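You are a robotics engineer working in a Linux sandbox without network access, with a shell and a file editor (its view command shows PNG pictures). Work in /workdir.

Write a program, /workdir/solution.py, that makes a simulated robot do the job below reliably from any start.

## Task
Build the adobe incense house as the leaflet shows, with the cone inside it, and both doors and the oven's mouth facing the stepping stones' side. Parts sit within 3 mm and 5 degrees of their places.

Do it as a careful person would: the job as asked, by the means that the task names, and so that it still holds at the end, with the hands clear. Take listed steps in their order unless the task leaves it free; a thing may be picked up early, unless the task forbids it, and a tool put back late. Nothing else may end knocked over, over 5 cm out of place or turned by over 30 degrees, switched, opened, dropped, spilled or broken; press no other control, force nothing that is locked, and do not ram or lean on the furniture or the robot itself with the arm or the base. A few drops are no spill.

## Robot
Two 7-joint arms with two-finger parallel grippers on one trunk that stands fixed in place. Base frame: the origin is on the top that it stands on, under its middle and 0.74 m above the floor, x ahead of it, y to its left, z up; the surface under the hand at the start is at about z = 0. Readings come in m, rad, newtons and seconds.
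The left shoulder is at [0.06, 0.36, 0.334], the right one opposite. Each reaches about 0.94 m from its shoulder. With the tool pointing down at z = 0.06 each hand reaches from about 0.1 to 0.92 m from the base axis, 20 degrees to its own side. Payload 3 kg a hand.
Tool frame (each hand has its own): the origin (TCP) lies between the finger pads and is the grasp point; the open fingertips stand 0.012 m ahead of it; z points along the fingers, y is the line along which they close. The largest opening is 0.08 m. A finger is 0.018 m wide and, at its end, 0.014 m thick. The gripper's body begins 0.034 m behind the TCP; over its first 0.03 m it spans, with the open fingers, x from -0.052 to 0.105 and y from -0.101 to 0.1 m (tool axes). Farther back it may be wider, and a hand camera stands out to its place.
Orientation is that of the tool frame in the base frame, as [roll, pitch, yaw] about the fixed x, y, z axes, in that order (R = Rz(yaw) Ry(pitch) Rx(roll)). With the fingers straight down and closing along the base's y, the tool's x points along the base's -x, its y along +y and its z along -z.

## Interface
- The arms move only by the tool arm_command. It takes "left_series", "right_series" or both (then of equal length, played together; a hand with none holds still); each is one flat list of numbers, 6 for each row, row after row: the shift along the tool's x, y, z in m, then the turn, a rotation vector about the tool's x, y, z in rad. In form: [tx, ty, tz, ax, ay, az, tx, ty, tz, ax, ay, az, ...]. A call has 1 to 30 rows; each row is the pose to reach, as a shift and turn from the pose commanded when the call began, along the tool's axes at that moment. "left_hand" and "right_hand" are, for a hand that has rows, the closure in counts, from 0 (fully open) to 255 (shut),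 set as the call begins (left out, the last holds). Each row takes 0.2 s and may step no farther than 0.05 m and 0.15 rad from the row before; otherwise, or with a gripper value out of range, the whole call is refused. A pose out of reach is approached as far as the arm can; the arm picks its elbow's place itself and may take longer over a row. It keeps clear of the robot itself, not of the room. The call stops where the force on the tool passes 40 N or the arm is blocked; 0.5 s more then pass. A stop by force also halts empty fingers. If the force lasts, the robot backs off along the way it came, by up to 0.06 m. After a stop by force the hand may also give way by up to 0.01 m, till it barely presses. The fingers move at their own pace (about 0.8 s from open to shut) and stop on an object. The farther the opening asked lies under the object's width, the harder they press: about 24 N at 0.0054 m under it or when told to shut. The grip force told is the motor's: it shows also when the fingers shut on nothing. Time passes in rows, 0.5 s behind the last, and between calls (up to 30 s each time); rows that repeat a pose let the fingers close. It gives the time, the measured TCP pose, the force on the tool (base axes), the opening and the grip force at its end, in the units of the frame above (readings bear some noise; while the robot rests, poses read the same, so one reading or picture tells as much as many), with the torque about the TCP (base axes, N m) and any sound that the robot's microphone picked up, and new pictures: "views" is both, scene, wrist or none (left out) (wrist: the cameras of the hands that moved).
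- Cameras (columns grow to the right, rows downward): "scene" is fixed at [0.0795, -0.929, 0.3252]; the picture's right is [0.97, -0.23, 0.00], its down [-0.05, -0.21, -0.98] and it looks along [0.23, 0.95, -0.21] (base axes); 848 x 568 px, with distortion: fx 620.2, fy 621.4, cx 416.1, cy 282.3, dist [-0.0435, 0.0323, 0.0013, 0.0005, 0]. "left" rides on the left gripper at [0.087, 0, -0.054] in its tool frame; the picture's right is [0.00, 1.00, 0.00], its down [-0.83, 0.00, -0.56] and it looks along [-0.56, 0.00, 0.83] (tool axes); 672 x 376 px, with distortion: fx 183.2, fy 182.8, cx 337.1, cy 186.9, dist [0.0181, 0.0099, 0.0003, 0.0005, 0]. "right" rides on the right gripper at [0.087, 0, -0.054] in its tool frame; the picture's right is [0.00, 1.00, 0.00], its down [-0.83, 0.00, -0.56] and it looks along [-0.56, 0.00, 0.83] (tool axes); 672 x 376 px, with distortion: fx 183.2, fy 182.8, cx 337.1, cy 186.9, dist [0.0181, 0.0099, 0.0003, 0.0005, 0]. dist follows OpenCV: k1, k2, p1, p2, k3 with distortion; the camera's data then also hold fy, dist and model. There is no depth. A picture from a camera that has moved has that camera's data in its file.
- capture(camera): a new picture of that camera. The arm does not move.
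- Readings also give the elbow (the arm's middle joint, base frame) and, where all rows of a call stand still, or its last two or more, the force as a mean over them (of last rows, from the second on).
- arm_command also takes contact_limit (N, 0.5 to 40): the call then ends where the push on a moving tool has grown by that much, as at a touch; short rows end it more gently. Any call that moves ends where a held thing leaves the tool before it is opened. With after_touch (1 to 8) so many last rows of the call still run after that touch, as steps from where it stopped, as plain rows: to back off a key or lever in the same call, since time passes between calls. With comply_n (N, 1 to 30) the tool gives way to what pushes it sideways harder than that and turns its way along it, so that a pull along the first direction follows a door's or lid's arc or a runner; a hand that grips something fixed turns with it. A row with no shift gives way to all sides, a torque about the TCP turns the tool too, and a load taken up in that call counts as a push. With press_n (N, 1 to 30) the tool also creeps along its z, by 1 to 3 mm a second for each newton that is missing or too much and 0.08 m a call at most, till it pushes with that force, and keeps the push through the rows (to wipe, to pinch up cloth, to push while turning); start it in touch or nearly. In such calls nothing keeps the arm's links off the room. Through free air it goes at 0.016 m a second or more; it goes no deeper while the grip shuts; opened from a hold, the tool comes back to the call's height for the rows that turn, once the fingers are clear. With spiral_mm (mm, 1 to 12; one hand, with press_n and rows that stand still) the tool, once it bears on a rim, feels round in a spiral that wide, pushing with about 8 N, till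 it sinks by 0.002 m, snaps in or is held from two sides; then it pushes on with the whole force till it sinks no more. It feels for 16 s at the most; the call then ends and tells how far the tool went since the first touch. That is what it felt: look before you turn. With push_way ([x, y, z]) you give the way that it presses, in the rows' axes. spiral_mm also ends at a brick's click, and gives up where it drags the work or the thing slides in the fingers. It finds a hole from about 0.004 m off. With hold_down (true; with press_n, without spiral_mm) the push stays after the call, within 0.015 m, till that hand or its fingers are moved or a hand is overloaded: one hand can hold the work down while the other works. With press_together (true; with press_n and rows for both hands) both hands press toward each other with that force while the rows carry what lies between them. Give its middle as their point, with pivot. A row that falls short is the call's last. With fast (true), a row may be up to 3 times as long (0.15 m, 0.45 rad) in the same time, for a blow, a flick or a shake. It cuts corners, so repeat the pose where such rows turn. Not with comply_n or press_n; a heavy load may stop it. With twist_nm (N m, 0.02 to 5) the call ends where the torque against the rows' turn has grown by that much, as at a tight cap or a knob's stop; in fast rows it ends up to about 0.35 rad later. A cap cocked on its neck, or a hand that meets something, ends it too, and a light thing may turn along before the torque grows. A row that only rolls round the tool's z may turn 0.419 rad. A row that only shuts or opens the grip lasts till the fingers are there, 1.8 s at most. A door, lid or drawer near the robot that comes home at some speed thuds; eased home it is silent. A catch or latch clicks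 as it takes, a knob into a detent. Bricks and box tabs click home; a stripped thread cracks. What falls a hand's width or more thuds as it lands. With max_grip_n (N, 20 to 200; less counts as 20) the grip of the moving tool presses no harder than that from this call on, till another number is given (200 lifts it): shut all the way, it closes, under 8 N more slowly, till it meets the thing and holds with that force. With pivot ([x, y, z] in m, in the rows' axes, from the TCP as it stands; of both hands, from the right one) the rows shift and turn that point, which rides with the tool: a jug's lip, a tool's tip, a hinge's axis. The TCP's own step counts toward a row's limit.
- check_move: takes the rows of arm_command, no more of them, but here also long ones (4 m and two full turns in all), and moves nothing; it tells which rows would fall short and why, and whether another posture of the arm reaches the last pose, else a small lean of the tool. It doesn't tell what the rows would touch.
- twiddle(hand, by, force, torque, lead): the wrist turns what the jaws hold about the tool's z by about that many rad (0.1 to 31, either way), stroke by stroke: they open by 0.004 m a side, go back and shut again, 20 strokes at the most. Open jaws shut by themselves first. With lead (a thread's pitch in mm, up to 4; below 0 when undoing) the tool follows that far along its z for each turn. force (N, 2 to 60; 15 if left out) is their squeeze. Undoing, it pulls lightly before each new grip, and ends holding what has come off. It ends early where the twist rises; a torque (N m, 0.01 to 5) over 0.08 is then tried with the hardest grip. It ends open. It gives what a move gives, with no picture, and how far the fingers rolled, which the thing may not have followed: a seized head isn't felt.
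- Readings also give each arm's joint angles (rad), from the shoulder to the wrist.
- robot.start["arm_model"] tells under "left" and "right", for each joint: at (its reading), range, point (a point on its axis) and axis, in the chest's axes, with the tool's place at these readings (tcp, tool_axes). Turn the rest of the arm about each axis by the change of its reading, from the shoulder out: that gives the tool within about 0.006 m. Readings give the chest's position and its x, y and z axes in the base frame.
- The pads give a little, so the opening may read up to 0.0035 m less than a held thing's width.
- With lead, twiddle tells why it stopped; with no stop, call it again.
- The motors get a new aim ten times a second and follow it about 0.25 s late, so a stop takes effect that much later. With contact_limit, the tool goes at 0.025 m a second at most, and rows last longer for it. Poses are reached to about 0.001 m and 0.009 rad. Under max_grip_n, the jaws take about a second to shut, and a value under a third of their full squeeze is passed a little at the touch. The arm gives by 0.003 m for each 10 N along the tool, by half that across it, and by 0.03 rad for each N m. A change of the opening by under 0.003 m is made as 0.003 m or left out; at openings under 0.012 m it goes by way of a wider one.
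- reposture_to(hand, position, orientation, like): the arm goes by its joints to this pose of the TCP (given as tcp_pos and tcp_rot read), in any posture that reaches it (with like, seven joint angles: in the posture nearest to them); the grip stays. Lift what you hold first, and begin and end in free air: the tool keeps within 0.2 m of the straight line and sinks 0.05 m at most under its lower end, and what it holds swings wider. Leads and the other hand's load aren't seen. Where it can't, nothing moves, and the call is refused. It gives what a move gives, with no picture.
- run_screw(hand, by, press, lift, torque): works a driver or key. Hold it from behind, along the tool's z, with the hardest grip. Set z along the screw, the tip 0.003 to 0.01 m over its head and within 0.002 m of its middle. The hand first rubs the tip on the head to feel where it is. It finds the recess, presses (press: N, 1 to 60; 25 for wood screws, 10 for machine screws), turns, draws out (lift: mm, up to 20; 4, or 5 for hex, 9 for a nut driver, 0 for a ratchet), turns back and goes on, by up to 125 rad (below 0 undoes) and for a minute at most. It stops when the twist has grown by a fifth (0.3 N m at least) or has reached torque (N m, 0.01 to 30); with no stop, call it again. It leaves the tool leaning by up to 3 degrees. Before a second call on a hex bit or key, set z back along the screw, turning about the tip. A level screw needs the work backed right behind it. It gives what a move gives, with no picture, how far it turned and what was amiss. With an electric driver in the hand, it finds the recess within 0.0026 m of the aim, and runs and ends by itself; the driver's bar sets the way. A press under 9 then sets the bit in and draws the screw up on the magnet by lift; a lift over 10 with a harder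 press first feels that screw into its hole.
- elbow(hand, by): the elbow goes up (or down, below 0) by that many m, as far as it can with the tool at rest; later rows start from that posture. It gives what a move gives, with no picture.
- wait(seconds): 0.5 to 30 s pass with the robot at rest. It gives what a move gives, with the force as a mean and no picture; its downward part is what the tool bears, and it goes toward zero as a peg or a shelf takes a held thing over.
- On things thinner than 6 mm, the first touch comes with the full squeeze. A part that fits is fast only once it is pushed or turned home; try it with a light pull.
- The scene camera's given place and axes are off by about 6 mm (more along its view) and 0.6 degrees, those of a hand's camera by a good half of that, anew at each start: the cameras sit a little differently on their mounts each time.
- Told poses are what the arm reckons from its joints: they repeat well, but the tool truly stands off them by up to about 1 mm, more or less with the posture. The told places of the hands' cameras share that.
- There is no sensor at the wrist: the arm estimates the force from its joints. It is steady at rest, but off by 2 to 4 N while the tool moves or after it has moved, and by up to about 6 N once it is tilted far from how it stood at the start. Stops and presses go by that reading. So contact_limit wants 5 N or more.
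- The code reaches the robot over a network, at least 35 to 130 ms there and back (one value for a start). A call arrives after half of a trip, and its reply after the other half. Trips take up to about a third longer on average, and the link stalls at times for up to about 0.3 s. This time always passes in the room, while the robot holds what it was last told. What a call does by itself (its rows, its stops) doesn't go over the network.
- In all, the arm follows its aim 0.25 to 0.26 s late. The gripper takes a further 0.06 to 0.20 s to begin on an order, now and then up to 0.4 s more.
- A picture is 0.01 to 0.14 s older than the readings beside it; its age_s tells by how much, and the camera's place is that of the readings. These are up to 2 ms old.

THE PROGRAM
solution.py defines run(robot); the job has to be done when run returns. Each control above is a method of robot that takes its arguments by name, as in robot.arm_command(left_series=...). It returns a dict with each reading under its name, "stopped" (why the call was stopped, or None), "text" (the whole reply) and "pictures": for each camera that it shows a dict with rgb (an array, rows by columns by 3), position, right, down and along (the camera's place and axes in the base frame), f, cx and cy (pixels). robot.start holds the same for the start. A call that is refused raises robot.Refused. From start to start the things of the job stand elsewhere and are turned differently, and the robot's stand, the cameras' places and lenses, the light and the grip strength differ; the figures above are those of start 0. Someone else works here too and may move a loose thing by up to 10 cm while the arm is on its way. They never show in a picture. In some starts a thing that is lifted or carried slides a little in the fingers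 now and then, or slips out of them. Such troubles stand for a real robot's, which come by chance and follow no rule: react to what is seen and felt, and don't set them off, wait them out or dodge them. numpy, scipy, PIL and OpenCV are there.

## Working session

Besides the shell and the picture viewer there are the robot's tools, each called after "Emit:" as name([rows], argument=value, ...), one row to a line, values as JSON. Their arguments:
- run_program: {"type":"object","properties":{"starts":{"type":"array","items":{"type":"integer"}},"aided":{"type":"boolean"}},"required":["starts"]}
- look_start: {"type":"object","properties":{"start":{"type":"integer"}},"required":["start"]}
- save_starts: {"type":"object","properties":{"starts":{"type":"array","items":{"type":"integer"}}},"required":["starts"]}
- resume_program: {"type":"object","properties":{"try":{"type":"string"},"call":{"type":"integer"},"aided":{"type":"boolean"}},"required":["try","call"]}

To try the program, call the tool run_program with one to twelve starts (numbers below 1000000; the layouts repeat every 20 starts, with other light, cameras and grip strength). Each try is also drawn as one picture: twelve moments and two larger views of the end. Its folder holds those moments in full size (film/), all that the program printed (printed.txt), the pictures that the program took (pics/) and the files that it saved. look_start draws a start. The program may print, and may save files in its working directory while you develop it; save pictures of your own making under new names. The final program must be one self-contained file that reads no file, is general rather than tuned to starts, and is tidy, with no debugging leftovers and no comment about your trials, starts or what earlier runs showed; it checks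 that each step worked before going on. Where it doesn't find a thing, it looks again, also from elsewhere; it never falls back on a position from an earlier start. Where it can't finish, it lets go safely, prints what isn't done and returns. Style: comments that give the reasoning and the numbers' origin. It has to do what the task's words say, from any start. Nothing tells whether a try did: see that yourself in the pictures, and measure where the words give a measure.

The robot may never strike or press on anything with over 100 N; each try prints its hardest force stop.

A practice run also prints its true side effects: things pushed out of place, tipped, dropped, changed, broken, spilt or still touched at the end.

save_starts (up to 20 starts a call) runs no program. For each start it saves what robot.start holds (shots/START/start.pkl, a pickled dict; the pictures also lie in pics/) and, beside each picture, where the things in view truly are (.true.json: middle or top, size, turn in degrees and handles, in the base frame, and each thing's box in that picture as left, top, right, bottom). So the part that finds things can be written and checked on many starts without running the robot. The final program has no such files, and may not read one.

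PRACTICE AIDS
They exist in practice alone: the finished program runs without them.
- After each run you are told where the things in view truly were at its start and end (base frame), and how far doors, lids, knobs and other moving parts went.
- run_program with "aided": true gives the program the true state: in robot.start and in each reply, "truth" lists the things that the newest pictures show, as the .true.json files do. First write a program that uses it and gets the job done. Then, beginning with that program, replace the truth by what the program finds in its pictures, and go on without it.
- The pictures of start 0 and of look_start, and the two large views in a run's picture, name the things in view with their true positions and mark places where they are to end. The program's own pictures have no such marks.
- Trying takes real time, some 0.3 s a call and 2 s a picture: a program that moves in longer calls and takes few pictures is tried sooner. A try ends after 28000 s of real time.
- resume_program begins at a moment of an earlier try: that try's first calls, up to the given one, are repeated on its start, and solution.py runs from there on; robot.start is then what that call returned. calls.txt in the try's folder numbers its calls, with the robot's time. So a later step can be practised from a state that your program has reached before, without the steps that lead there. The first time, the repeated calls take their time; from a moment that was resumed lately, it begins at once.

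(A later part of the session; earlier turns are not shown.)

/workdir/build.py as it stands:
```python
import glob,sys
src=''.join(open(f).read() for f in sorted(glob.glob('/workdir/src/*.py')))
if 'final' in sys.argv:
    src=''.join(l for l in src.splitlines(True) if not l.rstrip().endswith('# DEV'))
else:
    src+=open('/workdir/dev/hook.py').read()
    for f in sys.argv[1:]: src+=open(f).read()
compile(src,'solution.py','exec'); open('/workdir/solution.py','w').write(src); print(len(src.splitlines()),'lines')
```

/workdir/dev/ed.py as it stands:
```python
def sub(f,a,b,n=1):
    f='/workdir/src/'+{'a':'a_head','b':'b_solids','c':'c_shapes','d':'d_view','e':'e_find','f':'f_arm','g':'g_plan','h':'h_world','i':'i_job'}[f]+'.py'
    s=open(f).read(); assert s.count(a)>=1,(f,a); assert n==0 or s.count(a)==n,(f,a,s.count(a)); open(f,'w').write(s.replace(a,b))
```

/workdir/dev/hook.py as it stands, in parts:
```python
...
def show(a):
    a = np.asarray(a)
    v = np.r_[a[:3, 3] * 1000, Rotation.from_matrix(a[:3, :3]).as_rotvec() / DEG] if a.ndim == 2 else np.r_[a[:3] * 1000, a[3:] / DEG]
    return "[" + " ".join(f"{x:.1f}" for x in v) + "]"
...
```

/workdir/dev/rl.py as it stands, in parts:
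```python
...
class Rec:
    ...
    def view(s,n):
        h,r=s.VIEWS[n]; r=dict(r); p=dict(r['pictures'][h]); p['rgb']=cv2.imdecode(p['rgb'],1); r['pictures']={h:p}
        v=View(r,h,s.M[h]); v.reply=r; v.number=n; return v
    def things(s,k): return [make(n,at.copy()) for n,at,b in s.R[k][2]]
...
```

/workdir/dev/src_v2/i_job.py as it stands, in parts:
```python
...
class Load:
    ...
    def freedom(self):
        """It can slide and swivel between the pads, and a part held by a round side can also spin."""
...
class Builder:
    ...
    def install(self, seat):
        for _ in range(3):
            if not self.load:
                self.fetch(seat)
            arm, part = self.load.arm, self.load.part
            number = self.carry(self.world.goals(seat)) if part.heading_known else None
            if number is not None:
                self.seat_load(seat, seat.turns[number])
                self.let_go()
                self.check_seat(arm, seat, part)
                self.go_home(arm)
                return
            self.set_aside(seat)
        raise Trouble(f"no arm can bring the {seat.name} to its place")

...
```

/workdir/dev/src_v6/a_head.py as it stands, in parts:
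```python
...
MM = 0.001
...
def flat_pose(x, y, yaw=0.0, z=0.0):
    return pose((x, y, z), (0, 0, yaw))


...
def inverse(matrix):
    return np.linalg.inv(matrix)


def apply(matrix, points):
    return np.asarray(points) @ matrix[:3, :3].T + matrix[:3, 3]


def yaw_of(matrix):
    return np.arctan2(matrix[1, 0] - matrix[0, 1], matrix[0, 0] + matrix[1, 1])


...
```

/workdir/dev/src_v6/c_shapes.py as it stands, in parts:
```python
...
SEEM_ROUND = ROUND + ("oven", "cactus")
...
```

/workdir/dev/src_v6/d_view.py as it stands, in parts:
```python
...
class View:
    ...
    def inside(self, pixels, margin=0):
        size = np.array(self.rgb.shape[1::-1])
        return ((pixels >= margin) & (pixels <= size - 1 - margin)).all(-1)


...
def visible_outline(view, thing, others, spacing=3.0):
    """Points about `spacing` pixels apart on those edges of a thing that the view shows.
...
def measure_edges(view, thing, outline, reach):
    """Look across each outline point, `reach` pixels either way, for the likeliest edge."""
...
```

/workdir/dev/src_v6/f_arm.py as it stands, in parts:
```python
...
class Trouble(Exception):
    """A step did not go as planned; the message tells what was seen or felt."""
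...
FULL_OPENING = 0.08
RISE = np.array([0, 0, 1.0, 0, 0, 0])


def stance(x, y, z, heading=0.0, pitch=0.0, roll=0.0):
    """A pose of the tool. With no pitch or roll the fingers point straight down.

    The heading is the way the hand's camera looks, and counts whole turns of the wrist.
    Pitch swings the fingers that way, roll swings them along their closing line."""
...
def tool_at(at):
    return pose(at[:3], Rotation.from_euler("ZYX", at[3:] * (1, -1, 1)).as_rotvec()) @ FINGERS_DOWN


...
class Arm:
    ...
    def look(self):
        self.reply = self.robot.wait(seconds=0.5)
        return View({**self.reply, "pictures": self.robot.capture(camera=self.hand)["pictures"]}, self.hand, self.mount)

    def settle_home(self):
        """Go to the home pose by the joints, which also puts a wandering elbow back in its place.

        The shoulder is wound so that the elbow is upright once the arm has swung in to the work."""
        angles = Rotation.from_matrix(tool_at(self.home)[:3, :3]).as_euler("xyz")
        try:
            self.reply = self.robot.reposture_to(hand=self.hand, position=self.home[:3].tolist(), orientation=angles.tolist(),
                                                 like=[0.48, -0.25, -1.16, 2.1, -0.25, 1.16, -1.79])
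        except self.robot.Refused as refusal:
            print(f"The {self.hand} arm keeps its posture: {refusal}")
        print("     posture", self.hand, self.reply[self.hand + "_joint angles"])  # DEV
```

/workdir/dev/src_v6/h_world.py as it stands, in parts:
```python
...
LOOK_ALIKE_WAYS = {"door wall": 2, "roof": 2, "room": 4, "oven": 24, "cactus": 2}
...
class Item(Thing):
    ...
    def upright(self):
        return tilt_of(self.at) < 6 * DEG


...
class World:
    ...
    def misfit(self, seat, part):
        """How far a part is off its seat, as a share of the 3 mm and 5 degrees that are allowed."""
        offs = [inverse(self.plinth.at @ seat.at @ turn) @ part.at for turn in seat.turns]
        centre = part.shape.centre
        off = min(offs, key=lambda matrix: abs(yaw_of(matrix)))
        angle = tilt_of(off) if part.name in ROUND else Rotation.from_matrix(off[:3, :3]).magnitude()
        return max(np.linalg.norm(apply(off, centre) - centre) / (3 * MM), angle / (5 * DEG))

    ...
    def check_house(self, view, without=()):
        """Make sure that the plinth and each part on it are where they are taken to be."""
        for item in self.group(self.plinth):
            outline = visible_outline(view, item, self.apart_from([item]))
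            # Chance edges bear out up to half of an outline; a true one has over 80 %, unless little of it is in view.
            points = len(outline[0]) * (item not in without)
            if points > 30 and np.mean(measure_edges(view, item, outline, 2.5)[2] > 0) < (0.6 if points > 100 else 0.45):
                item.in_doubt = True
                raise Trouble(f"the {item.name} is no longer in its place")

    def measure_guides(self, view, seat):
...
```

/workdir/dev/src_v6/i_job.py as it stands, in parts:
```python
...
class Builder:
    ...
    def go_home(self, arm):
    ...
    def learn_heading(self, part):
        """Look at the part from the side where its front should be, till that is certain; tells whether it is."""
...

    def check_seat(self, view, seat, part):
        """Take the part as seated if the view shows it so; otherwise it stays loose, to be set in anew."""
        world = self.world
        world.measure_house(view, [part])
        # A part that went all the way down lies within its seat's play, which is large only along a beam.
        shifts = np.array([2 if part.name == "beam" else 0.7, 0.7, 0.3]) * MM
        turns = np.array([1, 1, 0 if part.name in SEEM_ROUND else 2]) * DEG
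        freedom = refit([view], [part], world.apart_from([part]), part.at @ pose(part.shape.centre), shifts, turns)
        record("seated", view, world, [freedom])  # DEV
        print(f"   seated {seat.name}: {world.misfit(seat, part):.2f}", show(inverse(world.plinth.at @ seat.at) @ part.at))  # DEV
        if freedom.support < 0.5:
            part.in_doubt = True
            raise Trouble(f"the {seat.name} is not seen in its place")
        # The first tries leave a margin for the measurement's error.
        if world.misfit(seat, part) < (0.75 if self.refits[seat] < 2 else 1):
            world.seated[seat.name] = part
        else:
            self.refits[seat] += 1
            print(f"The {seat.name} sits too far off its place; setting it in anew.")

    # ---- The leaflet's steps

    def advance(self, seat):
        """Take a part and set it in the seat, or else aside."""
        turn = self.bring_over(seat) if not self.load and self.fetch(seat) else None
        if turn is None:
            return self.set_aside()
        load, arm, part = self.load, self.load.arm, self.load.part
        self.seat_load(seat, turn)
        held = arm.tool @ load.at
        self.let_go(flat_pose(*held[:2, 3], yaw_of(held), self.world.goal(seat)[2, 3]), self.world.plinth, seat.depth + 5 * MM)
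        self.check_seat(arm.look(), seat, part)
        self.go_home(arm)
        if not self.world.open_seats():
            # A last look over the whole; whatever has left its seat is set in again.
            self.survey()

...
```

```bash
cd /workdir && grep -n "SEEM_ROUND =\|^ROUND =" -B2 -A1 src/*; sed -n '/^def settle/,/^def /p;/^def refit/,/^def /p;/^def heading_margin/,/^def /p;/^def borne_out/,/^def /p' src/e_find.py; grep -n '"cactus"\|"oven"' -A7 src/c_shapes.py | head -70; sed -n '/^HOLDS/,/^}/p' src/g_plan.py; sed -n '/^def plan_look/,$p' src/g_plan.py
```

```text
src/c_shapes.py-100-}
src/c_shapes.py-101-
src/c_shapes.py:102:ROUND = ("holder", "cone", "chimney", "barrel")
src/c_shapes.py-103-# Seen from where the hand holds them, the outlines of these tell nothing of their heading.
src/c_shapes.py:104:SEEM_ROUND = ROUND + ("oven", "cactus")
src/c_shapes.py-105-
def settle(views, things, others, slack=5 * MM, reaches=(6, 4, 2.5, 2)):
    """Fit a group that rests on something level; gives the share of its outline that is borne out."""
    freedom = Freedom(things, flat_pose(*things[0].centre[:2]), (slack, slack, 0.6 * MM), (0, 0, 8 * DEG))
    if views:
        fit(views, [freedom], others, reaches)
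    return freedom.support if views and freedom.seen >= 12 else 0.0


def refit(views, things, others, frame, shifts, turns):
def refit(views, things, others, frame, shifts, turns):
    """Fit a group that most likely is where it was; gives its freedom.

    A wide search may snap onto a neighbouring edge, so it counts only where it is borne out as well as a narrow one."""
    freedoms = [Freedom([thing.moved(thing.at) for thing in things], frame, shifts, turns) for _ in range(2)]
    fit(views, freedoms[:1], others)
    fit(views, freedoms[1:], others, (2.5, 2, 2))
    best = max(freedoms, key=lambda freedom: freedom.support)
    for thing, fitted in zip(things, best.things):
        thing.at = fitted.at
    return best


def locate(overviews, things, others, area, turns, sketch=None, count=5):
def heading_margin(views, thing, others, ways):
    """Turn the thing to the best of so many headings that look alike; gives the lead of that one."""
    turns = np.arange(ways) * 2 * np.pi / ways
    evidence = patch_evidence if has_patch(thing) else edge_evidence
    scores = np.array([evidence(views, thing.moved(thing.at @ flat_pose(0, 0, turn)), others) for turn in turns])
    best = scores.argmax()
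    thing.at = thing.at @ flat_pose(0, 0, turns[best])
    return scores[best] - scores[np.abs(wrap(turns - turns[best])) > 45 * DEG].max()


def borne_out(views, thing, others):
def borne_out(views, thing, others):
    """How many points of the thing's outline the views show, and the share of them that lie on an edge."""
    freedom = Freedom([thing.moved(thing.at)], thing.at, (0, 0, 0), (0, 0, 0))
    fit(views, [freedom], others, (2.5,))
    return freedom.seen, freedom.support


CELL = 3 * MM
QUARTER_TURNS = Rotation.create_group("O")


def colour_maps(overviews, part):
88:    "oven": make_oven(),
89:    "cactus": make_cactus(),
90-    # What the walls and the beams dry on.
91-    "rack": Shape([block((-69.7, 69.7), (-64, 64), (0, 15.3), "sand", 0.8)]),
92-    "board": Shape([block((-42, 42), (-55, 55), (0, 6), "sand", 0.5)]
93-                   + [block((x - 5, x + 5), (-55, 55), (0, 14), "sand", 0.5) for x in (-30, 30)]),
94-    # The tall things near the kit: leaflets on their stands, and a neighbouring kit's steel tube.
95-    "leaflet": Shape([Piece([(x, y, z) for y in (-210, 210) for x, z in ((0, 0), (135, 265), (193, 0))], "cream")]),
96-    "barrel": Shape([turned([(25.5, 0), (25.5, 16), (18, 21)], "steel", sides=16),
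--
104:SEEM_ROUND = ROUND + ("oven", "cactus")
105-
106-# The hand in the tool frame: the data sheet's outline, divided up as the cameras show it.
107-FINGER = Shape([block((-9.3, 9.3), (0, 14.3), (-8, 12), "hand"),
108-                Piece([(x, y, z) for x in (-10.5, 10.5) for y, z in ((6, -8), (15, -8), (27, -34), (14, -34))], "hand"),
109-                block((-10.5, 10.5), (0, 27), (-36, -27), "hand")])
110-PALM = Shape([block((-31, 31), (-101, 101), (-105, -34), "hand", 6)])
111-FITTINGS = Shape([block((-52, -25), (-22, 22), (-90, -42), "hand"), block((72, 110), (-16, 16), (-88, -48), "hand"),
HOLDS = {
    "holder": [(0, 8.5, ANY_WAY, 32.2, 10, 0), (0, 3.5, ANY_WAY, 32.2, 5, 4)],
    "cone": [(0, 10, ANY_WAY, 14.6, 10, 0), (0, 4, ANY_WAY, 14.6, 5, 4)],
    "door wall": WALL_HOLDS,
    "plain wall": WALL_HOLDS,
    "short wall": WALL_HOLDS + [(0, 45, CROSSWAYS, 54, 5, 4)],
    # Beside a short wall there is no room for a finger, but the beams' ends stand out of the house.
    # A beam that points away from the camera is mostly hidden by the fingers.
    "beam": [(0, 2.5, TWO_WAYS, 10, 5, 0), (49, 1, [0], 10, 5, 0), (-49, 1, [180], 10, 5, 0),
             (49, 1, [180], 10, 5, 2), (-49, 1, [0], 10, 5, 2), (0, 2.5, TWO_WAYS, 10, 1.7, 6)],
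    "roof": [(BLOCK_AT[0], 10.5, range(0, 360, 90), 18, 8, 0), (0, 1.5, TWO_WAYS, 54, 6, 4)],
    "room": [(0, 12.5, CROSSWAYS, 42, 10, 0), (0, 21.5, TWO_WAYS, 36, 10, 0), (0, 21.5, CROSSWAYS, 42, 5, 2)],
    "chimney": [(0, 7, ANY_WAY, 22.2, 10, 0), (0, 18, ANY_WAY, 21.4, 5, 3)],
    "oven": [(0, 9.5, OVEN_WAYS, 41.8, 10, 0), (0, 16, OVEN_WAYS, 41.8, 5, 3)],
    "cactus": [(0, 42, TWO_WAYS, 13, 10, 0), (0, 60, range(0, 360, 30), 13, 6, 5)],
}
def plan_look(arms, point, side, eyes, floor, world, hiding=()):
    """An arm and its route to a view of a point from one side (a base-frame angle), or None.

    The camera may stand at any of the eyes (degrees off that side, distance, height), with the tool above the floor."""
    obstacles = Obstacles(world.apart_from([]))
    hiding = list(hiding) + BODY + [thing for thing in world.apart_from([]) if thing.name == "leaflet"]
    options = []
    for arm, (off, distance, height), pitch in itertools.product(arms, eyes, (0, 20, -20)):
        angle = side + off * DEG
        eye = np.r_[point[:2] + distance * np.array([np.cos(angle), np.sin(angle)]), height]
        tool = tool_at(stance(0, 0, 0, angle + np.pi, pitch * DEG))
        tool[:3, 3] = eye - (tool @ arm.mount.told)[:3, 3]
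        at = arm.stance_for(tool)
        cost = max(arm.strain(at), arm.strain(raised(at, 0.11))) + abs(off) / 15 + np.hypot(distance, height) / 0.02
        if cost < np.inf and at[2] > floor and cast(hiding, eye, unit(point - eye)[None])[0][0] > np.linalg.norm(point - eye):
            options.append((cost + 2 * obstacles.crowding(at, FULL_OPENING, finger_margin=3.9 * MM), arm, at))
    attempts = Attempts([option[0] for option in options], 15)
    for number in attempts:
        cost, arm, at = options[number]
        way = next(obstacles.routes(arm.stance, raised(at, 0.11), FULL_OPENING), None)
        if way and arm.can_follow(way + [at]):
            print("  look plan", arm.hand, f"cost {cost:.1f}", show(at))  # DEV
            return arm, way + [at]
        attempts.shun(*list(zip(*options))[1:])
    return None
```

```bash
cd /workdir && export OMP_NUM_THREADS=1; cat dev/tl.py; python3 dev/tl.py 025_start119 "clay cactus" | tail -22; python3 dev/tl.py 025_start116 "dome oven" | tail -22; grep -n "== cactus" -A40 runs/025_start119/log.txt | cut -c1-200 | head -70
```

```text
import pickle,sys,glob,numpy as np
C=pickle.load(open(glob.glob(f'/workdir/runs/{sys.argv[1]}/calls.pkl')[0],'rb')); last={}
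for i,c in enumerate(C):
    for t in c[3].get('truth',[]) if isinstance(c[3].get('truth'),list) else c[3].get('truth',{}).get('things',[]):
        if any(n in t['name'] for n in sys.argv[2:]):
            k=(t['name'],tuple(t['centre']),t['yaw'],t.get('tilt'))
            if k not in last: last[k]=1; print(i+1,'line',c[1],c[0],*k)
1 line 0 arm_command clay cactus (0.456, 0.06, 0.034) 128.0 0
744 line 455 arm_command clay cactus (0.455, 0.059, 0.034) 131.0 0
747 line 457 arm_command clay cactus (0.456, 0.06, 0.046) 131.0 0
748 line 457 arm_command clay cactus (0.456, 0.059, 0.091) 131.0 0
750 line 457 arm_command clay cactus (0.35, -0.031, 0.148) -111.0 1
751 line 457 arm_command clay cactus (0.329, -0.049, 0.149) -87.0 0
754 line 459 arm_command clay cactus (0.329, -0.047, 0.149) -87.0 0
755 line 459 arm_command clay cactus (0.328, -0.048, 0.051) -87.0 0
758 line 462 arm_command clay cactus (0.328, -0.048, 0.052) -87.0 0
759 line 462 arm_command clay cactus (0.33, -0.049, 0.052) -87.0 1
760 line 462 arm_command clay cactus (0.328, -0.049, 0.052) -87.0 0
761 line 463 arm_command clay cactus (0.329, -0.047, 0.041) -86.0 0
762 line 465 arm_command clay cactus (0.329, -0.048, 0.041) -86.0 0
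719 line 449 arm_command dome oven (0.294, 0.068, 0.02) -65.0 103
720 line 453 arm_command dome oven (0.294, 0.067, 0.02) -66.0 103
721 line 453 arm_command dome oven (0.295, 0.066, 0.019) -66.0 103
818 line 504 arm_command dome oven (0.295, 0.066, 0.02) -66.0 103
821 line 506 arm_command dome oven (0.294, 0.067, 0.032) -66.0 103
822 line 506 arm_command dome oven (0.294, 0.066, 0.105) -66.0 103
824 line 506 arm_command dome oven (0.404, -0.193, 0.178) -170.0 48
825 line 506 arm_command dome oven (0.42, -0.243, 0.142) 170.0 35
828 line 507 arm_command dome oven (0.42, -0.242, 0.041) 170.0 35
831 line 509 arm_command dome oven (0.42, -0.241, 0.027) 169.0 33
832 line 511 arm_command dome oven (0.42, -0.223, 0.02) 168.0 0
900 line 545 arm_command dome oven (0.42, -0.222, 0.02) 168.0 0
903 line 547 arm_command dome oven (0.42, -0.222, 0.032) 168.0 0
904 line 547 arm_command dome oven (0.42, -0.222, 0.107) 163.0 0
906 line 547 arm_command dome oven (0.348, -0.111, 0.178) 49.0 0
907 line 547 arm_command dome oven (0.313, -0.058, 0.135) -8.0 0
910 line 549 arm_command dome oven (0.313, -0.057, 0.135) -8.0 0
911 line 549 arm_command dome oven (0.313, -0.057, 0.037) -7.0 1
914 line 552 arm_command dome oven (0.313, -0.056, 0.038) -8.0 9
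915 line 552 arm_command dome oven (0.313, -0.057, 0.036) -8.0 10
916 line 553 arm_command dome oven (0.314, -0.057, 0.03) -8.0 10
917 line 556 arm_command dome oven (0.312, -0.057, 0.027) -8.0 0
445:== cactus 1225.4
446-  heading cactus 18 [455.7 59.1 0.6 -0.0 0.0 128.7]
447-  plan cactus right cost 6.2 [455.7 59.1 72.6 -21.3 0.0 -0.0] [328.4 -48.9 78.9 119.9 0.0 0.0] 7 4 0.18
448-     measure cactus #132 | cactus 62 0.97 [0.4 0.3 -0.1 0.0 -0.0 -0.0]
449-       newest 62 0.97
450-     measure cactus #133 | cactus 129 0.97 [-0.4 0.3 0.4 0.0 -0.0 -0.0]
451-       newest 66 0.98
452-     feel [-0.2 0.5 0.8 -0.1 -0.0 -0.1] False [0.7, -0.5, 2.1] 0.0246
453-     measure cactus #134 | cactus 207 0.97 [0.0 0.0 0.4 0.0 -0.0 -0.0]
454-       newest 78 0.99
455-     trim [-0.9 -0.4 -0.4 -0.1 0.2 0.3]
456-   grip cactus 0.01 25.5 [0.4, -0.5, 2.3]
457-     held 0.90 [-0.0 -0.1 0.3 0.0 -0.0 -0.0]
458-     track #136 0.84 0.84 
459-     house #136 | plinth 282 0.96 [-1.5 -0.1 -0.2 -0.1 0.1 -0.1]
460-     feel [-0.3 -0.3 0.0 -0.1 -0.1 0.3] False [0.9, 0.1, 0.9] 0.01
461-     track #137 0.83 0.83 
462-     house #137 | plinth 253 0.96 [0.7 -0.1 0.4 -0.1 0.0 0.3]
463-     trim [-0.4 -0.3 -0.4 0.1 0.0 0.3]
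464-     feel [0.2 0.7 1.7 0.1 0.2 -0.3] False [-0.9, -1.0, 4.1] 0.01
465-   lowered cactus: 0.2 mm left (0, 0) 0.0
466-     house #138 | plinth 277 0.95 [-0.2 0.0 -0.1 -0.1 -0.0 -0.2]
467-     seated #138 | cactus 50 0.96 [0.3 0.0 -0.0 0.1 0.2 0.0]
468-   seated cactus: 0.35 [-0.9 0.7 0.5 0.2 0.2 0.3]
469-     posture right [0.489, -0.257, -1.171, 2.096, -0.26, 1.159, -1.787]
470-     posture left [0.496, -0.253, -1.176, 2.094, -0.255, 1.161, -1.789]
471-     posture right [0.499, -0.258, -1.18, 2.094, -0.26, 1.161, -1.784]
472-     shown door wall 281 0.84
473-     shown plain wall 210 0.89
474-     shown short wall 93 0.86
475-     shown short wall 51 0.90
476-     shown beam 59 0.95
477-     shown beam 60 0.87
478-     shown beam 62 0.94
479-     shown roof 47 0.91
480-     shown room 199 0.58
481-  has left its base: room
482-     shown cactus 119 0.91
483-     shown oven 93 0.86
484-     shown holder 0 0.00
485-     shown chimney 143 0.92
```

```bash
cd /workdir && export OMP_NUM_THREADS=1; cat dev/t58.py; cat dev/rl.py; cat dev/ed.py
```

```text
exec(open('/workdir/dev/rl.py').read())
import builtins
def print(*a): pass
for f in sorted(sum((glob.glob(f'/workdir/runs/{g}') for g in sys.argv[1:]),[])):
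    run=f.split('/')[-1]; r=Rec(run)
    for k,x in enumerate(r.R):
        if x[0] not in('house','low'): continue
        v=r.view(x[1]); T=r.things(k)
        for t,(n,at,b) in zip(T,x[2]):
            if b=='plinth' or n=='plinth':
                O=[u for u in T if u is not t]; o=visible_outline(v,t,O)
                if len(o[0])>15:
                    e=np.mean(measure_edges(v,t,o,2.5)[2]>0)
                    if e<0.62: builtins.print(run[:3]+run[9:],x[0],x[1],n,len(o[0]),round(e,2),round(borne_out([v],t,O)[1],2),flush=True)
exec(open('/workdir/dev/dl.py').read())
exec(open('/workdir/dev/hook.py').read().split('def record')[0])
class Rec:
    def __init__(s,d):
        s.VIEWS,s.R,M=pickle.load(open(glob.glob(f'/workdir/runs/{d}*/rec.pkl')[0],'rb')); s.M={}
        for h,(a,b) in M.items():
            m=Mount.__new__(Mount); m.told,m.error=a,b; s.M[h]=m
    def view(s,n):
        h,r=s.VIEWS[n]; r=dict(r); p=dict(r['pictures'][h]); p['rgb']=cv2.imdecode(p['rgb'],1); r['pictures']={h:p}
        v=View(r,h,s.M[h]); v.reply=r; v.number=n; return v
    def things(s,k): return [make(n,at.copy()) for n,at,b in s.R[k][2]]
    def find(s,tag): return [k for k,r in enumerate(s.R) if tag in r[0]]
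    def pic(s,k,scale=2,crop=None,only=None):
        T=s.things(k); names=only or sum(s.R[k][3],[])
        return draw(s.view(s.R[k][1]),[t for t in T if t.name in names],[t for t in T if t.name not in names],scale,crop)
def sub(f,a,b,n=1):
    f='/workdir/src/'+{'a':'a_head','b':'b_solids','c':'c_shapes','d':'d_view','e':'e_find','f':'f_arm','g':'g_plan','h':'h_world','i':'i_job'}[f]+'.py'
    s=open(f).read(); assert s.count(a)>=1,(f,a); assert n==0 or s.count(a)==n,(f,a,s.count(a)); open(f,'w').write(s.replace(a,b))
```

```bash
cd /workdir && export OMP_NUM_THREADS=1; cat > dev/t62.py <<'E'
exec(open('/workdir/dev/rl.py').read())
import builtins
def print(*a): pass
N=0
for f in sorted(sum((glob.glob(f'/workdir/runs/{g}') for g in sys.argv[1:]),[])):
    run=f.split('/')[-1]; r=Rec(run)
    for k,x in enumerate(r.R):
        if x[0] not in('house','low'): continue
        v=r.view(x[1]); T=r.things(k)
        for t,(n,at,b) in zip(T,x[2]):
            if b=='plinth' or n=='plinth':
                O=[u for u in T if u is not t]; o=visible_outline(v,t,O)
                if len(o[0])>25:
                    N+=1
                    e=measure_edges(v,t,o,2.5)[2]>0
                    if e.mean()<0.66:
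                        d=np.linalg.norm(apply(t.at,o[0])-v.eye,axis=1); reach=max(2.5,v.focal[0]*MM/np.median(d))
                        builtins.print(run[:3]+run[9:],x[0],x[1],n,len(o[0]),round(e.mean(),2),'| no marks',(~o[4]).sum(),round(e[~o[4]].mean(),2),'| dist %.3f'%np.median(d),round(np.mean(measure_edges(v,t,o,reach)[2]>0),2),flush=True)
builtins.print(N)
E
(python3 dev/t62.py '025_start11*' > /tmp/a.txt 2>&1 &  python3 dev/t62.py '025_start1[02]*' '023_start7[4578]' > /tmp/b.txt 2>&1; wait); cat /tmp/a.txt /tmp/b.txt | cut -c1-150 | tail -70
```

```text
025110 house 89 door wall 26 0.58 | no marks 14 1.0 | dist 0.212 0.58
025110 house 141 chimney 156 0.55 | no marks 97 0.43 | dist 0.045 0.75
025112 house 86 door wall 56 0.64 | no marks 30 1.0 | dist 0.154 0.64
025113 house 109 door wall 58 0.66 | no marks 37 1.0 | dist 0.153 0.66
025113 house 115 door wall 36 0.44 | no marks 14 1.0 | dist 0.191 0.44
025113 house 190 chimney 105 0.6 | no marks 72 0.64 | dist 0.074 0.6
025116 house 172 roof 37 0.57 | no marks 37 0.57 | dist 0.045 1.0
025119 house 81 door wall 105 0.65 | no marks 64 1.0 | dist 0.171 0.65
025119 low 100 door wall 39 0.64 | no marks 24 1.0 | dist 0.158 0.64
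025119 house 107 door wall 26 0.58 | no marks 14 1.0 | dist 0.209 0.58
025119 house 130 beam 31 0.61 | no marks 31 0.61 | dist 0.065 0.61
025119 house 131 chimney 98 0.49 | no marks 67 0.54 | dist 0.079 0.49
1318
02374 low 117 roof 38 0.53 | no marks 38 0.53 | dist 0.051 0.63
02377 house 129 plain wall 45 0.64 | no marks 45 0.64 | dist 0.066 0.69
02377 house 129 beam 42 0.57 | no marks 42 0.57 | dist 0.085 0.57
02377 house 139 room 29 0.66 | no marks 24 0.79 | dist 0.115 0.66
02377 house 140 room 67 0.46 | no marks 40 0.68 | dist 0.136 0.46
02377 house 140 chimney 70 0.64 | no marks 50 0.72 | dist 0.114 0.64
02377 house 146 chimney 128 0.49 | no marks 83 0.53 | dist 0.057 0.55
025105 house 115 chimney 90 0.6 | no marks 62 0.63 | dist 0.088 0.6
025122 low 61 door wall 82 0.66 | no marks 45 1.0 | dist 0.167 0.66
025122 house 168 roof 39 0.62 | no marks 39 0.62 | dist 0.057 0.67
1263
```

```bash
cd /workdir && export OMP_NUM_THREADS=1; python3 - <<'E'
exec(open('/workdir/dev/ed.py').read())
sub('h','''            # Chance edges bear out up to half of an outline; a true one has over 80 %, unless little of it is in view.
            points = len(outline[0]) * (item not in without)
            if points > 30 and np.mean(measure_edges(view, item, outline, 2.5)[2] > 0) < (0.6 if points > 100 else 0.45):
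                item.in_doubt = True
                raise Trouble(f"the {item.name} is no longer in its place")
''','''            # Marks are left out, as they vanish against the house's dark inside.
            outline = [column[~outline[4]] for column in outline]
            points = apply(item.at, outline[0])
            if len(points) > 30 and item not in without:
                reach = max(2.5, view.focal[0] * MM / np.median(np.linalg.norm(points - view.eye, axis=1)))
                # Chance edges bear out up to half of an outline; a true one has over 80 %, unless little of it is in view.
                if np.mean(measure_edges(view, item, outline, reach)[2] > 0) < (0.6 if len(points) > 100 else 0.45):
                    item.in_doubt = True
                    raise Trouble(f"the {item.name} is no longer in its place")
''')
sub('f','''        """Go to the home pose by the joints, which also puts a wandering elbow back in its place.

        The shoulder is wound so that the elbow is upright once the arm has swung in to the work."""
        angles = Rotation.from_matrix(tool_at(self.home)[:3, :3]).as_euler("xyz")
        try:
            self.reply = self.robot.reposture_to(hand=self.hand, position=self.home[:3].tolist(), orientation=angles.tolist(),
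                                                 like=[0.48, -0.25, -1.16, 2.1, -0.25, 1.16, -1.79])
        except self.robot.Refused as refusal:
            print(f"The {self.hand} arm keeps its posture: {refusal}")
        print("     posture", self.hand, self.reply[self.hand + "_joint angles"])  # DEV
''','''        """Go to the home pose by the joints, which also puts a wandering elbow back in its place."""
        angles = Rotation.from_matrix(tool_at(self.home)[:3, :3]).as_euler("xyz")
        swing, lean = self.reply[self.hand + "_joint angles"][:2]
        for posture in UNWINDING * (swing < -1.6 and lean > 0) + [HOME_POSTURE]:
            try:
                self.reply = self.robot.reposture_to(hand=self.hand, position=self.home[:3].tolist(),
                                                     orientation=angles.tolist(), like=posture)
            except self.robot.Refused as refusal:
                print(f"The {self.hand} arm keeps its posture: {refusal}")
                return
            print("     posture", self.hand, self.reply[self.hand + "_joint angles"])  # DEV
            if self.reply["stopped"]:
                raise Trouble(f"the {self.hand} arm stopped: {self.reply['stopped']}")
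''')
sub('f','''RISE = np.array([0, 0, 1.0, 0, 0, 0])
''','''RISE = np.array([0, 0, 1.0, 0, 0, 0])
# Joint angles at home: the shoulder is wound so that the elbow is upright once the arm has swung in to the work.
HOME_POSTURE = [0.48, -0.25, -1.16, 2.1, -0.25, 1.16, -1.79]
# A shoulder that has turned over goes back by way of two postures with the upper arm nearly upright.
# By the arm's model the hand then sinks 60 mm; on the direct way it would swing 0.3 m down and out.
UNWINDING = [[-2.66, 0.25, 1.98, 2.1, -0.25, 1.16, -1.79], [-1.4, -0.1, 0.6, 2.1, 0.1, 1.1, -2.0]]
''')
sub('i','''    def check_seat(self, view, seat, part):
        """Take the part as seated if the view shows it so; otherwise it stays loose, to be set in anew."""
        world = self.world
''','''    def measure_seated(self, view, part):
        world = self.world
''')
sub('i','''        print(f"   seated {seat.name}: {world.misfit(seat, part):.2f}", show(inverse(world.plinth.at @ seat.at) @ part.at))  # DEV
        if freedom.support < 0.5:
            part.in_doubt = True
            raise Trouble(f"the {seat.name} is not seen in its place")
        # The first tries leave a margin for the measurement's error.
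''','''        if freedom.support < 0.5:
            part.in_doubt = True
            raise Trouble(f"the {part.name} is not seen in its place")

    def measure_twist(self, part):
        """A part that seems round to the hand's camera may have twisted in the fingers unseen: look at its front."""
        before, part.heading_known = part.at, False
        twist = yaw_of(part.at @ inverse(before)) if self.learn_heading(part) else 0
        # The position is known better from before, when it was measured in one picture with the plinth.
        part.at, part.heading_known = before @ flat_pose(0, 0, twist), True

    def check_seat(self, arm, seat, part):
        """Take the part as seated if it is seen to be; otherwise it stays loose, to be set in anew."""
        world = self.world
        self.measure_seated(arm.look(), part)
        self.go_home(arm)
        if part.name in SEEM_ROUND and part.name in LOOK_ALIKE_WAYS:
            self.measure_twist(part)
        print(f"   seated {seat.name}: {world.misfit(seat, part):.2f}", show(inverse(world.plinth.at @ seat.at) @ part.at))  # DEV
        # The first tries leave a margin for the measurement's error.
''')
sub('i','''        self.check_seat(arm.look(), seat, part)
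        self.go_home(arm)
''','''        self.check_seat(arm, seat, part)
''')
E
python3 build.py; cat dev/hook.py; cat dev/x7.py; grep -n "" runs/025_start116/calls.txt | sed -n '915,925p'
```

```text
2577 lines


# ---------------- development only
import os, pickle, time, traceback, builtins, re
np.set_printoptions(precision=1, suppress=True, linewidth=200, floatmode="fixed", sign=" ")
RECORDS = []
def show(a):
    a = np.asarray(a)
    v = np.r_[a[:3, 3] * 1000, Rotation.from_matrix(a[:3, :3]).as_rotvec() / DEG] if a.ndim == 2 else np.r_[a[:3] * 1000, a[3:] / DEG]
    return "[" + " ".join(f"{x:.1f}" for x in v) + "]"
def show_check(hand, rows, reply):
    t = reply[hand + " hand would fall short"]; m = re.search(r"\(row (\d+): ([^;]*); ([^;]*)", t)
    print("   check:", hand, f"{m.group(1)}/{len(rows)}", show(rows[int(m.group(1)) - 1]), m.group(2), m.group(3)) if m else print("   check:", t)
def record(tag, view, world, freedoms):
    print("    ", tag, f"#{view.number}" if view is not None else "", *[f"| {f.things[0].name} {f.seen:.0f} {f.support:.2f} {show(f.total)}" for f in freedoms])
    if view is not None:
        RECORDS.append((tag, view.number, [(i.name, i.at.copy(), None if i.base is None else i.base.name) for i in world.items if i.found], [[i.name for i in f.things] for f in freedoms]))
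LOG = []
def print(*a):
    LOG.append(" ".join(str(x) for x in a))
VIEWS = []
_view_init = View.__init__
def _init(self, reply, hand, mount):
    _view_init(self, reply, hand, mount)
    self.number = len(VIEWS)
    r = dict(reply); p = dict(r["pictures"][hand]); p["rgb"] = cv2.imencode(".png", p["rgb"])[1]; r["pictures"] = {hand: p}
    VIEWS.append((hand, r))
View.__init__ = _init
_Builder_init = Builder.__init__
def _binit(self, robot):
    _Builder_init(self, robot); globals()["B"] = self
Builder.__init__ = _binit
CALLS = []
class Spy:
    def __init__(self, robot): self._r = robot
    def __getattr__(self, name):
        f = getattr(self._r, name)
        if name in ("start", "Refused"): return f
        def g(**k):
            r = f(**k); CALLS.append((name, len(LOG), k, {a: b for a, b in r.items() if a != "pictures"}))
            if r.get("stopped") or any("sound" in a or "heard" in a for a in r): print("      call", len(CALLS), name, r.get("stopped"), [(a, r[a]) for a in r if "sound" in a or "heard" in a])
            return r
        return g
_run = run
def run(robot):
    t0 = time.time()
    try:
        _run(Spy(robot))
    except Exception:
        print("CRASH " + traceback.format_exc())
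    finally:
        pickle.dump((VIEWS, RECORDS, {a.hand: (a.mount.told, a.mount.error) for a in B.arms}), open("rec.pkl", "wb"))
        pickle.dump(CALLS, open("calls.pkl", "wb"))
        open("log.txt", "w").write("\n".join(LOG) + "\n")
        builtins.print("real", round(time.time() - t0), "cpu", round(time.process_time()), "seated", len(B.world.seated), "troubles", [l[15:] for l in LOG if l.startswith("Looking again")][:6], [l[:80] for l in LOG if l.startswith(("Not done", "CRASH"))])

# data run: drop parts and take rings of views
def _run(robot):
    b = Builder(robot); w = b.world; b.park_at_start(); b.first_survey()
    seed = int(abs(robot.start["left_tcp_pos"][0]) * 1e4); rnd = np.random.default_rng(seed)
    NAME = {'door wall':'door wall','plain wall':'plain wall','short wall':'short wall','beam':'roof beam','roof':'flat roof','room':'upper room','chimney':'chimney pot','holder':'incense holder','cone':'incense cone','oven':'dome oven','cactus':'clay cactus'}
    kinds = list(rnd.permutation(list(NAME))); DROPS = []; t0 = time.time()
    def truths():
        T = {}
        for c in CALLS[::-1]:
            if c[0] != 'capture': continue
            t = c[3]['truth']; t = t if isinstance(t, list) else t['things']
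            for x in t: T.setdefault((x['name'], tuple(x['centre'])), x)
            if c[1] < mark: break
        return list(T.values())
    while kinds and time.time() - t0 < 1500:
        batch = []
        for kind in kinds[:3]:
            try:
                parts = w.loose(kind); plan = parts and plan_transfer(b.arms, parts, w.free_spots(parts[0])[:24], w)
                if not plan: continue
                b.take(*plan); arm, part = b.load.arm, b.load.part; b.line_up()
                end = stance(*np.clip(w.plinth.centre[:2] + rnd.normal(0, 0.08, 2), (0.2, -0.3), (0.4, 0.3)), 0.15, arm.stance[3], rnd.uniform(-25, 20) * DEG)
                way = b.find_way(arm, end)
                if way:
                    rows = steps_along(arm.stance, way, 0.04, 0.11); arm.play(rows[:rnd.integers(len(rows) // 3, len(rows))] or rows[:1]); b.line_up()
                drop = apply(arm.tool @ b.load.at, part.shape.centre)
                arm.grip(FULL_OPENING); b.load = None; part.found = False; b.go_home(arm); batch.append((part, drop)); print("DROP", kind, drop * 1000)
            except Trouble as t:
                print("trouble", t)
                for arm in b.arms: b.withdraw(arm)
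                if b.load: b.load.arm.grip(FULL_OPENING); b.load.part.found = False; b.load = None
        kinds = kinds[3:]; print("mark"); mark = len(LOG)
        views = []
        for arm in b.arms: views += b.sweep(arm, SURVEYS[0]); b.go_home(arm)
        T = truths(); known = [(i.name, i.at.copy()) for i in w.items if i.found]
        for part, drop in batch:
            m = [t for t in T if t['name'] == NAME[part.name] and all(np.linalg.norm(apply(at, SHAPES[k].centre) - t['centre']) > 0.004 for k, at in known if k == part.name)]
            if not m: print("NOT SEEN", part.name); continue
            t = min(m, key=lambda t: np.linalg.norm(t['centre'] - drop)); print("LIES", part.name, t['centre'], t['tilt'], t['yaw'])
            point = np.r_[np.array(t['centre'][:2]) + rnd.normal(0, 0.012, 2), 0.01]
            try:
                high = b.look_round(point); low = []
                if part.name in ('room', 'chimney', 'holder', 'oven', 'roof', 'cone'):
                    low = b.look_round(point, [(off, *p) for off in (0, -20, 20) for p in ((0.1, 0.105), (0.08, 0.135))], 0.078)
            except Trouble as tr:
                print("trouble", tr)
                for arm in b.arms: b.withdraw(arm)
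                continue
            DROPS.append(dict(kind=part.name, drop=drop, point=point, truth=t, all=truths(), known=known, survey=[v.number for v in views], high=[v.number for v in high], low=[v.number for v in low]))
            pickle.dump(DROPS, open("drops.pkl", "wb"))
915:915 1626.2 s arm_command
916:916 1628.8 s arm_command
917:917 1629.8 s arm_command
918:918 1632.4 s arm_command
919:919 1633.5 s wait
920:920 1633.6 s capture
921:921 1635.7 s check_move
922:922 1641.1 s arm_command
923:923 1642.3 s arm_command
924:924 1643.5 s reposture_to
925:925 1646.0 s check_move
```

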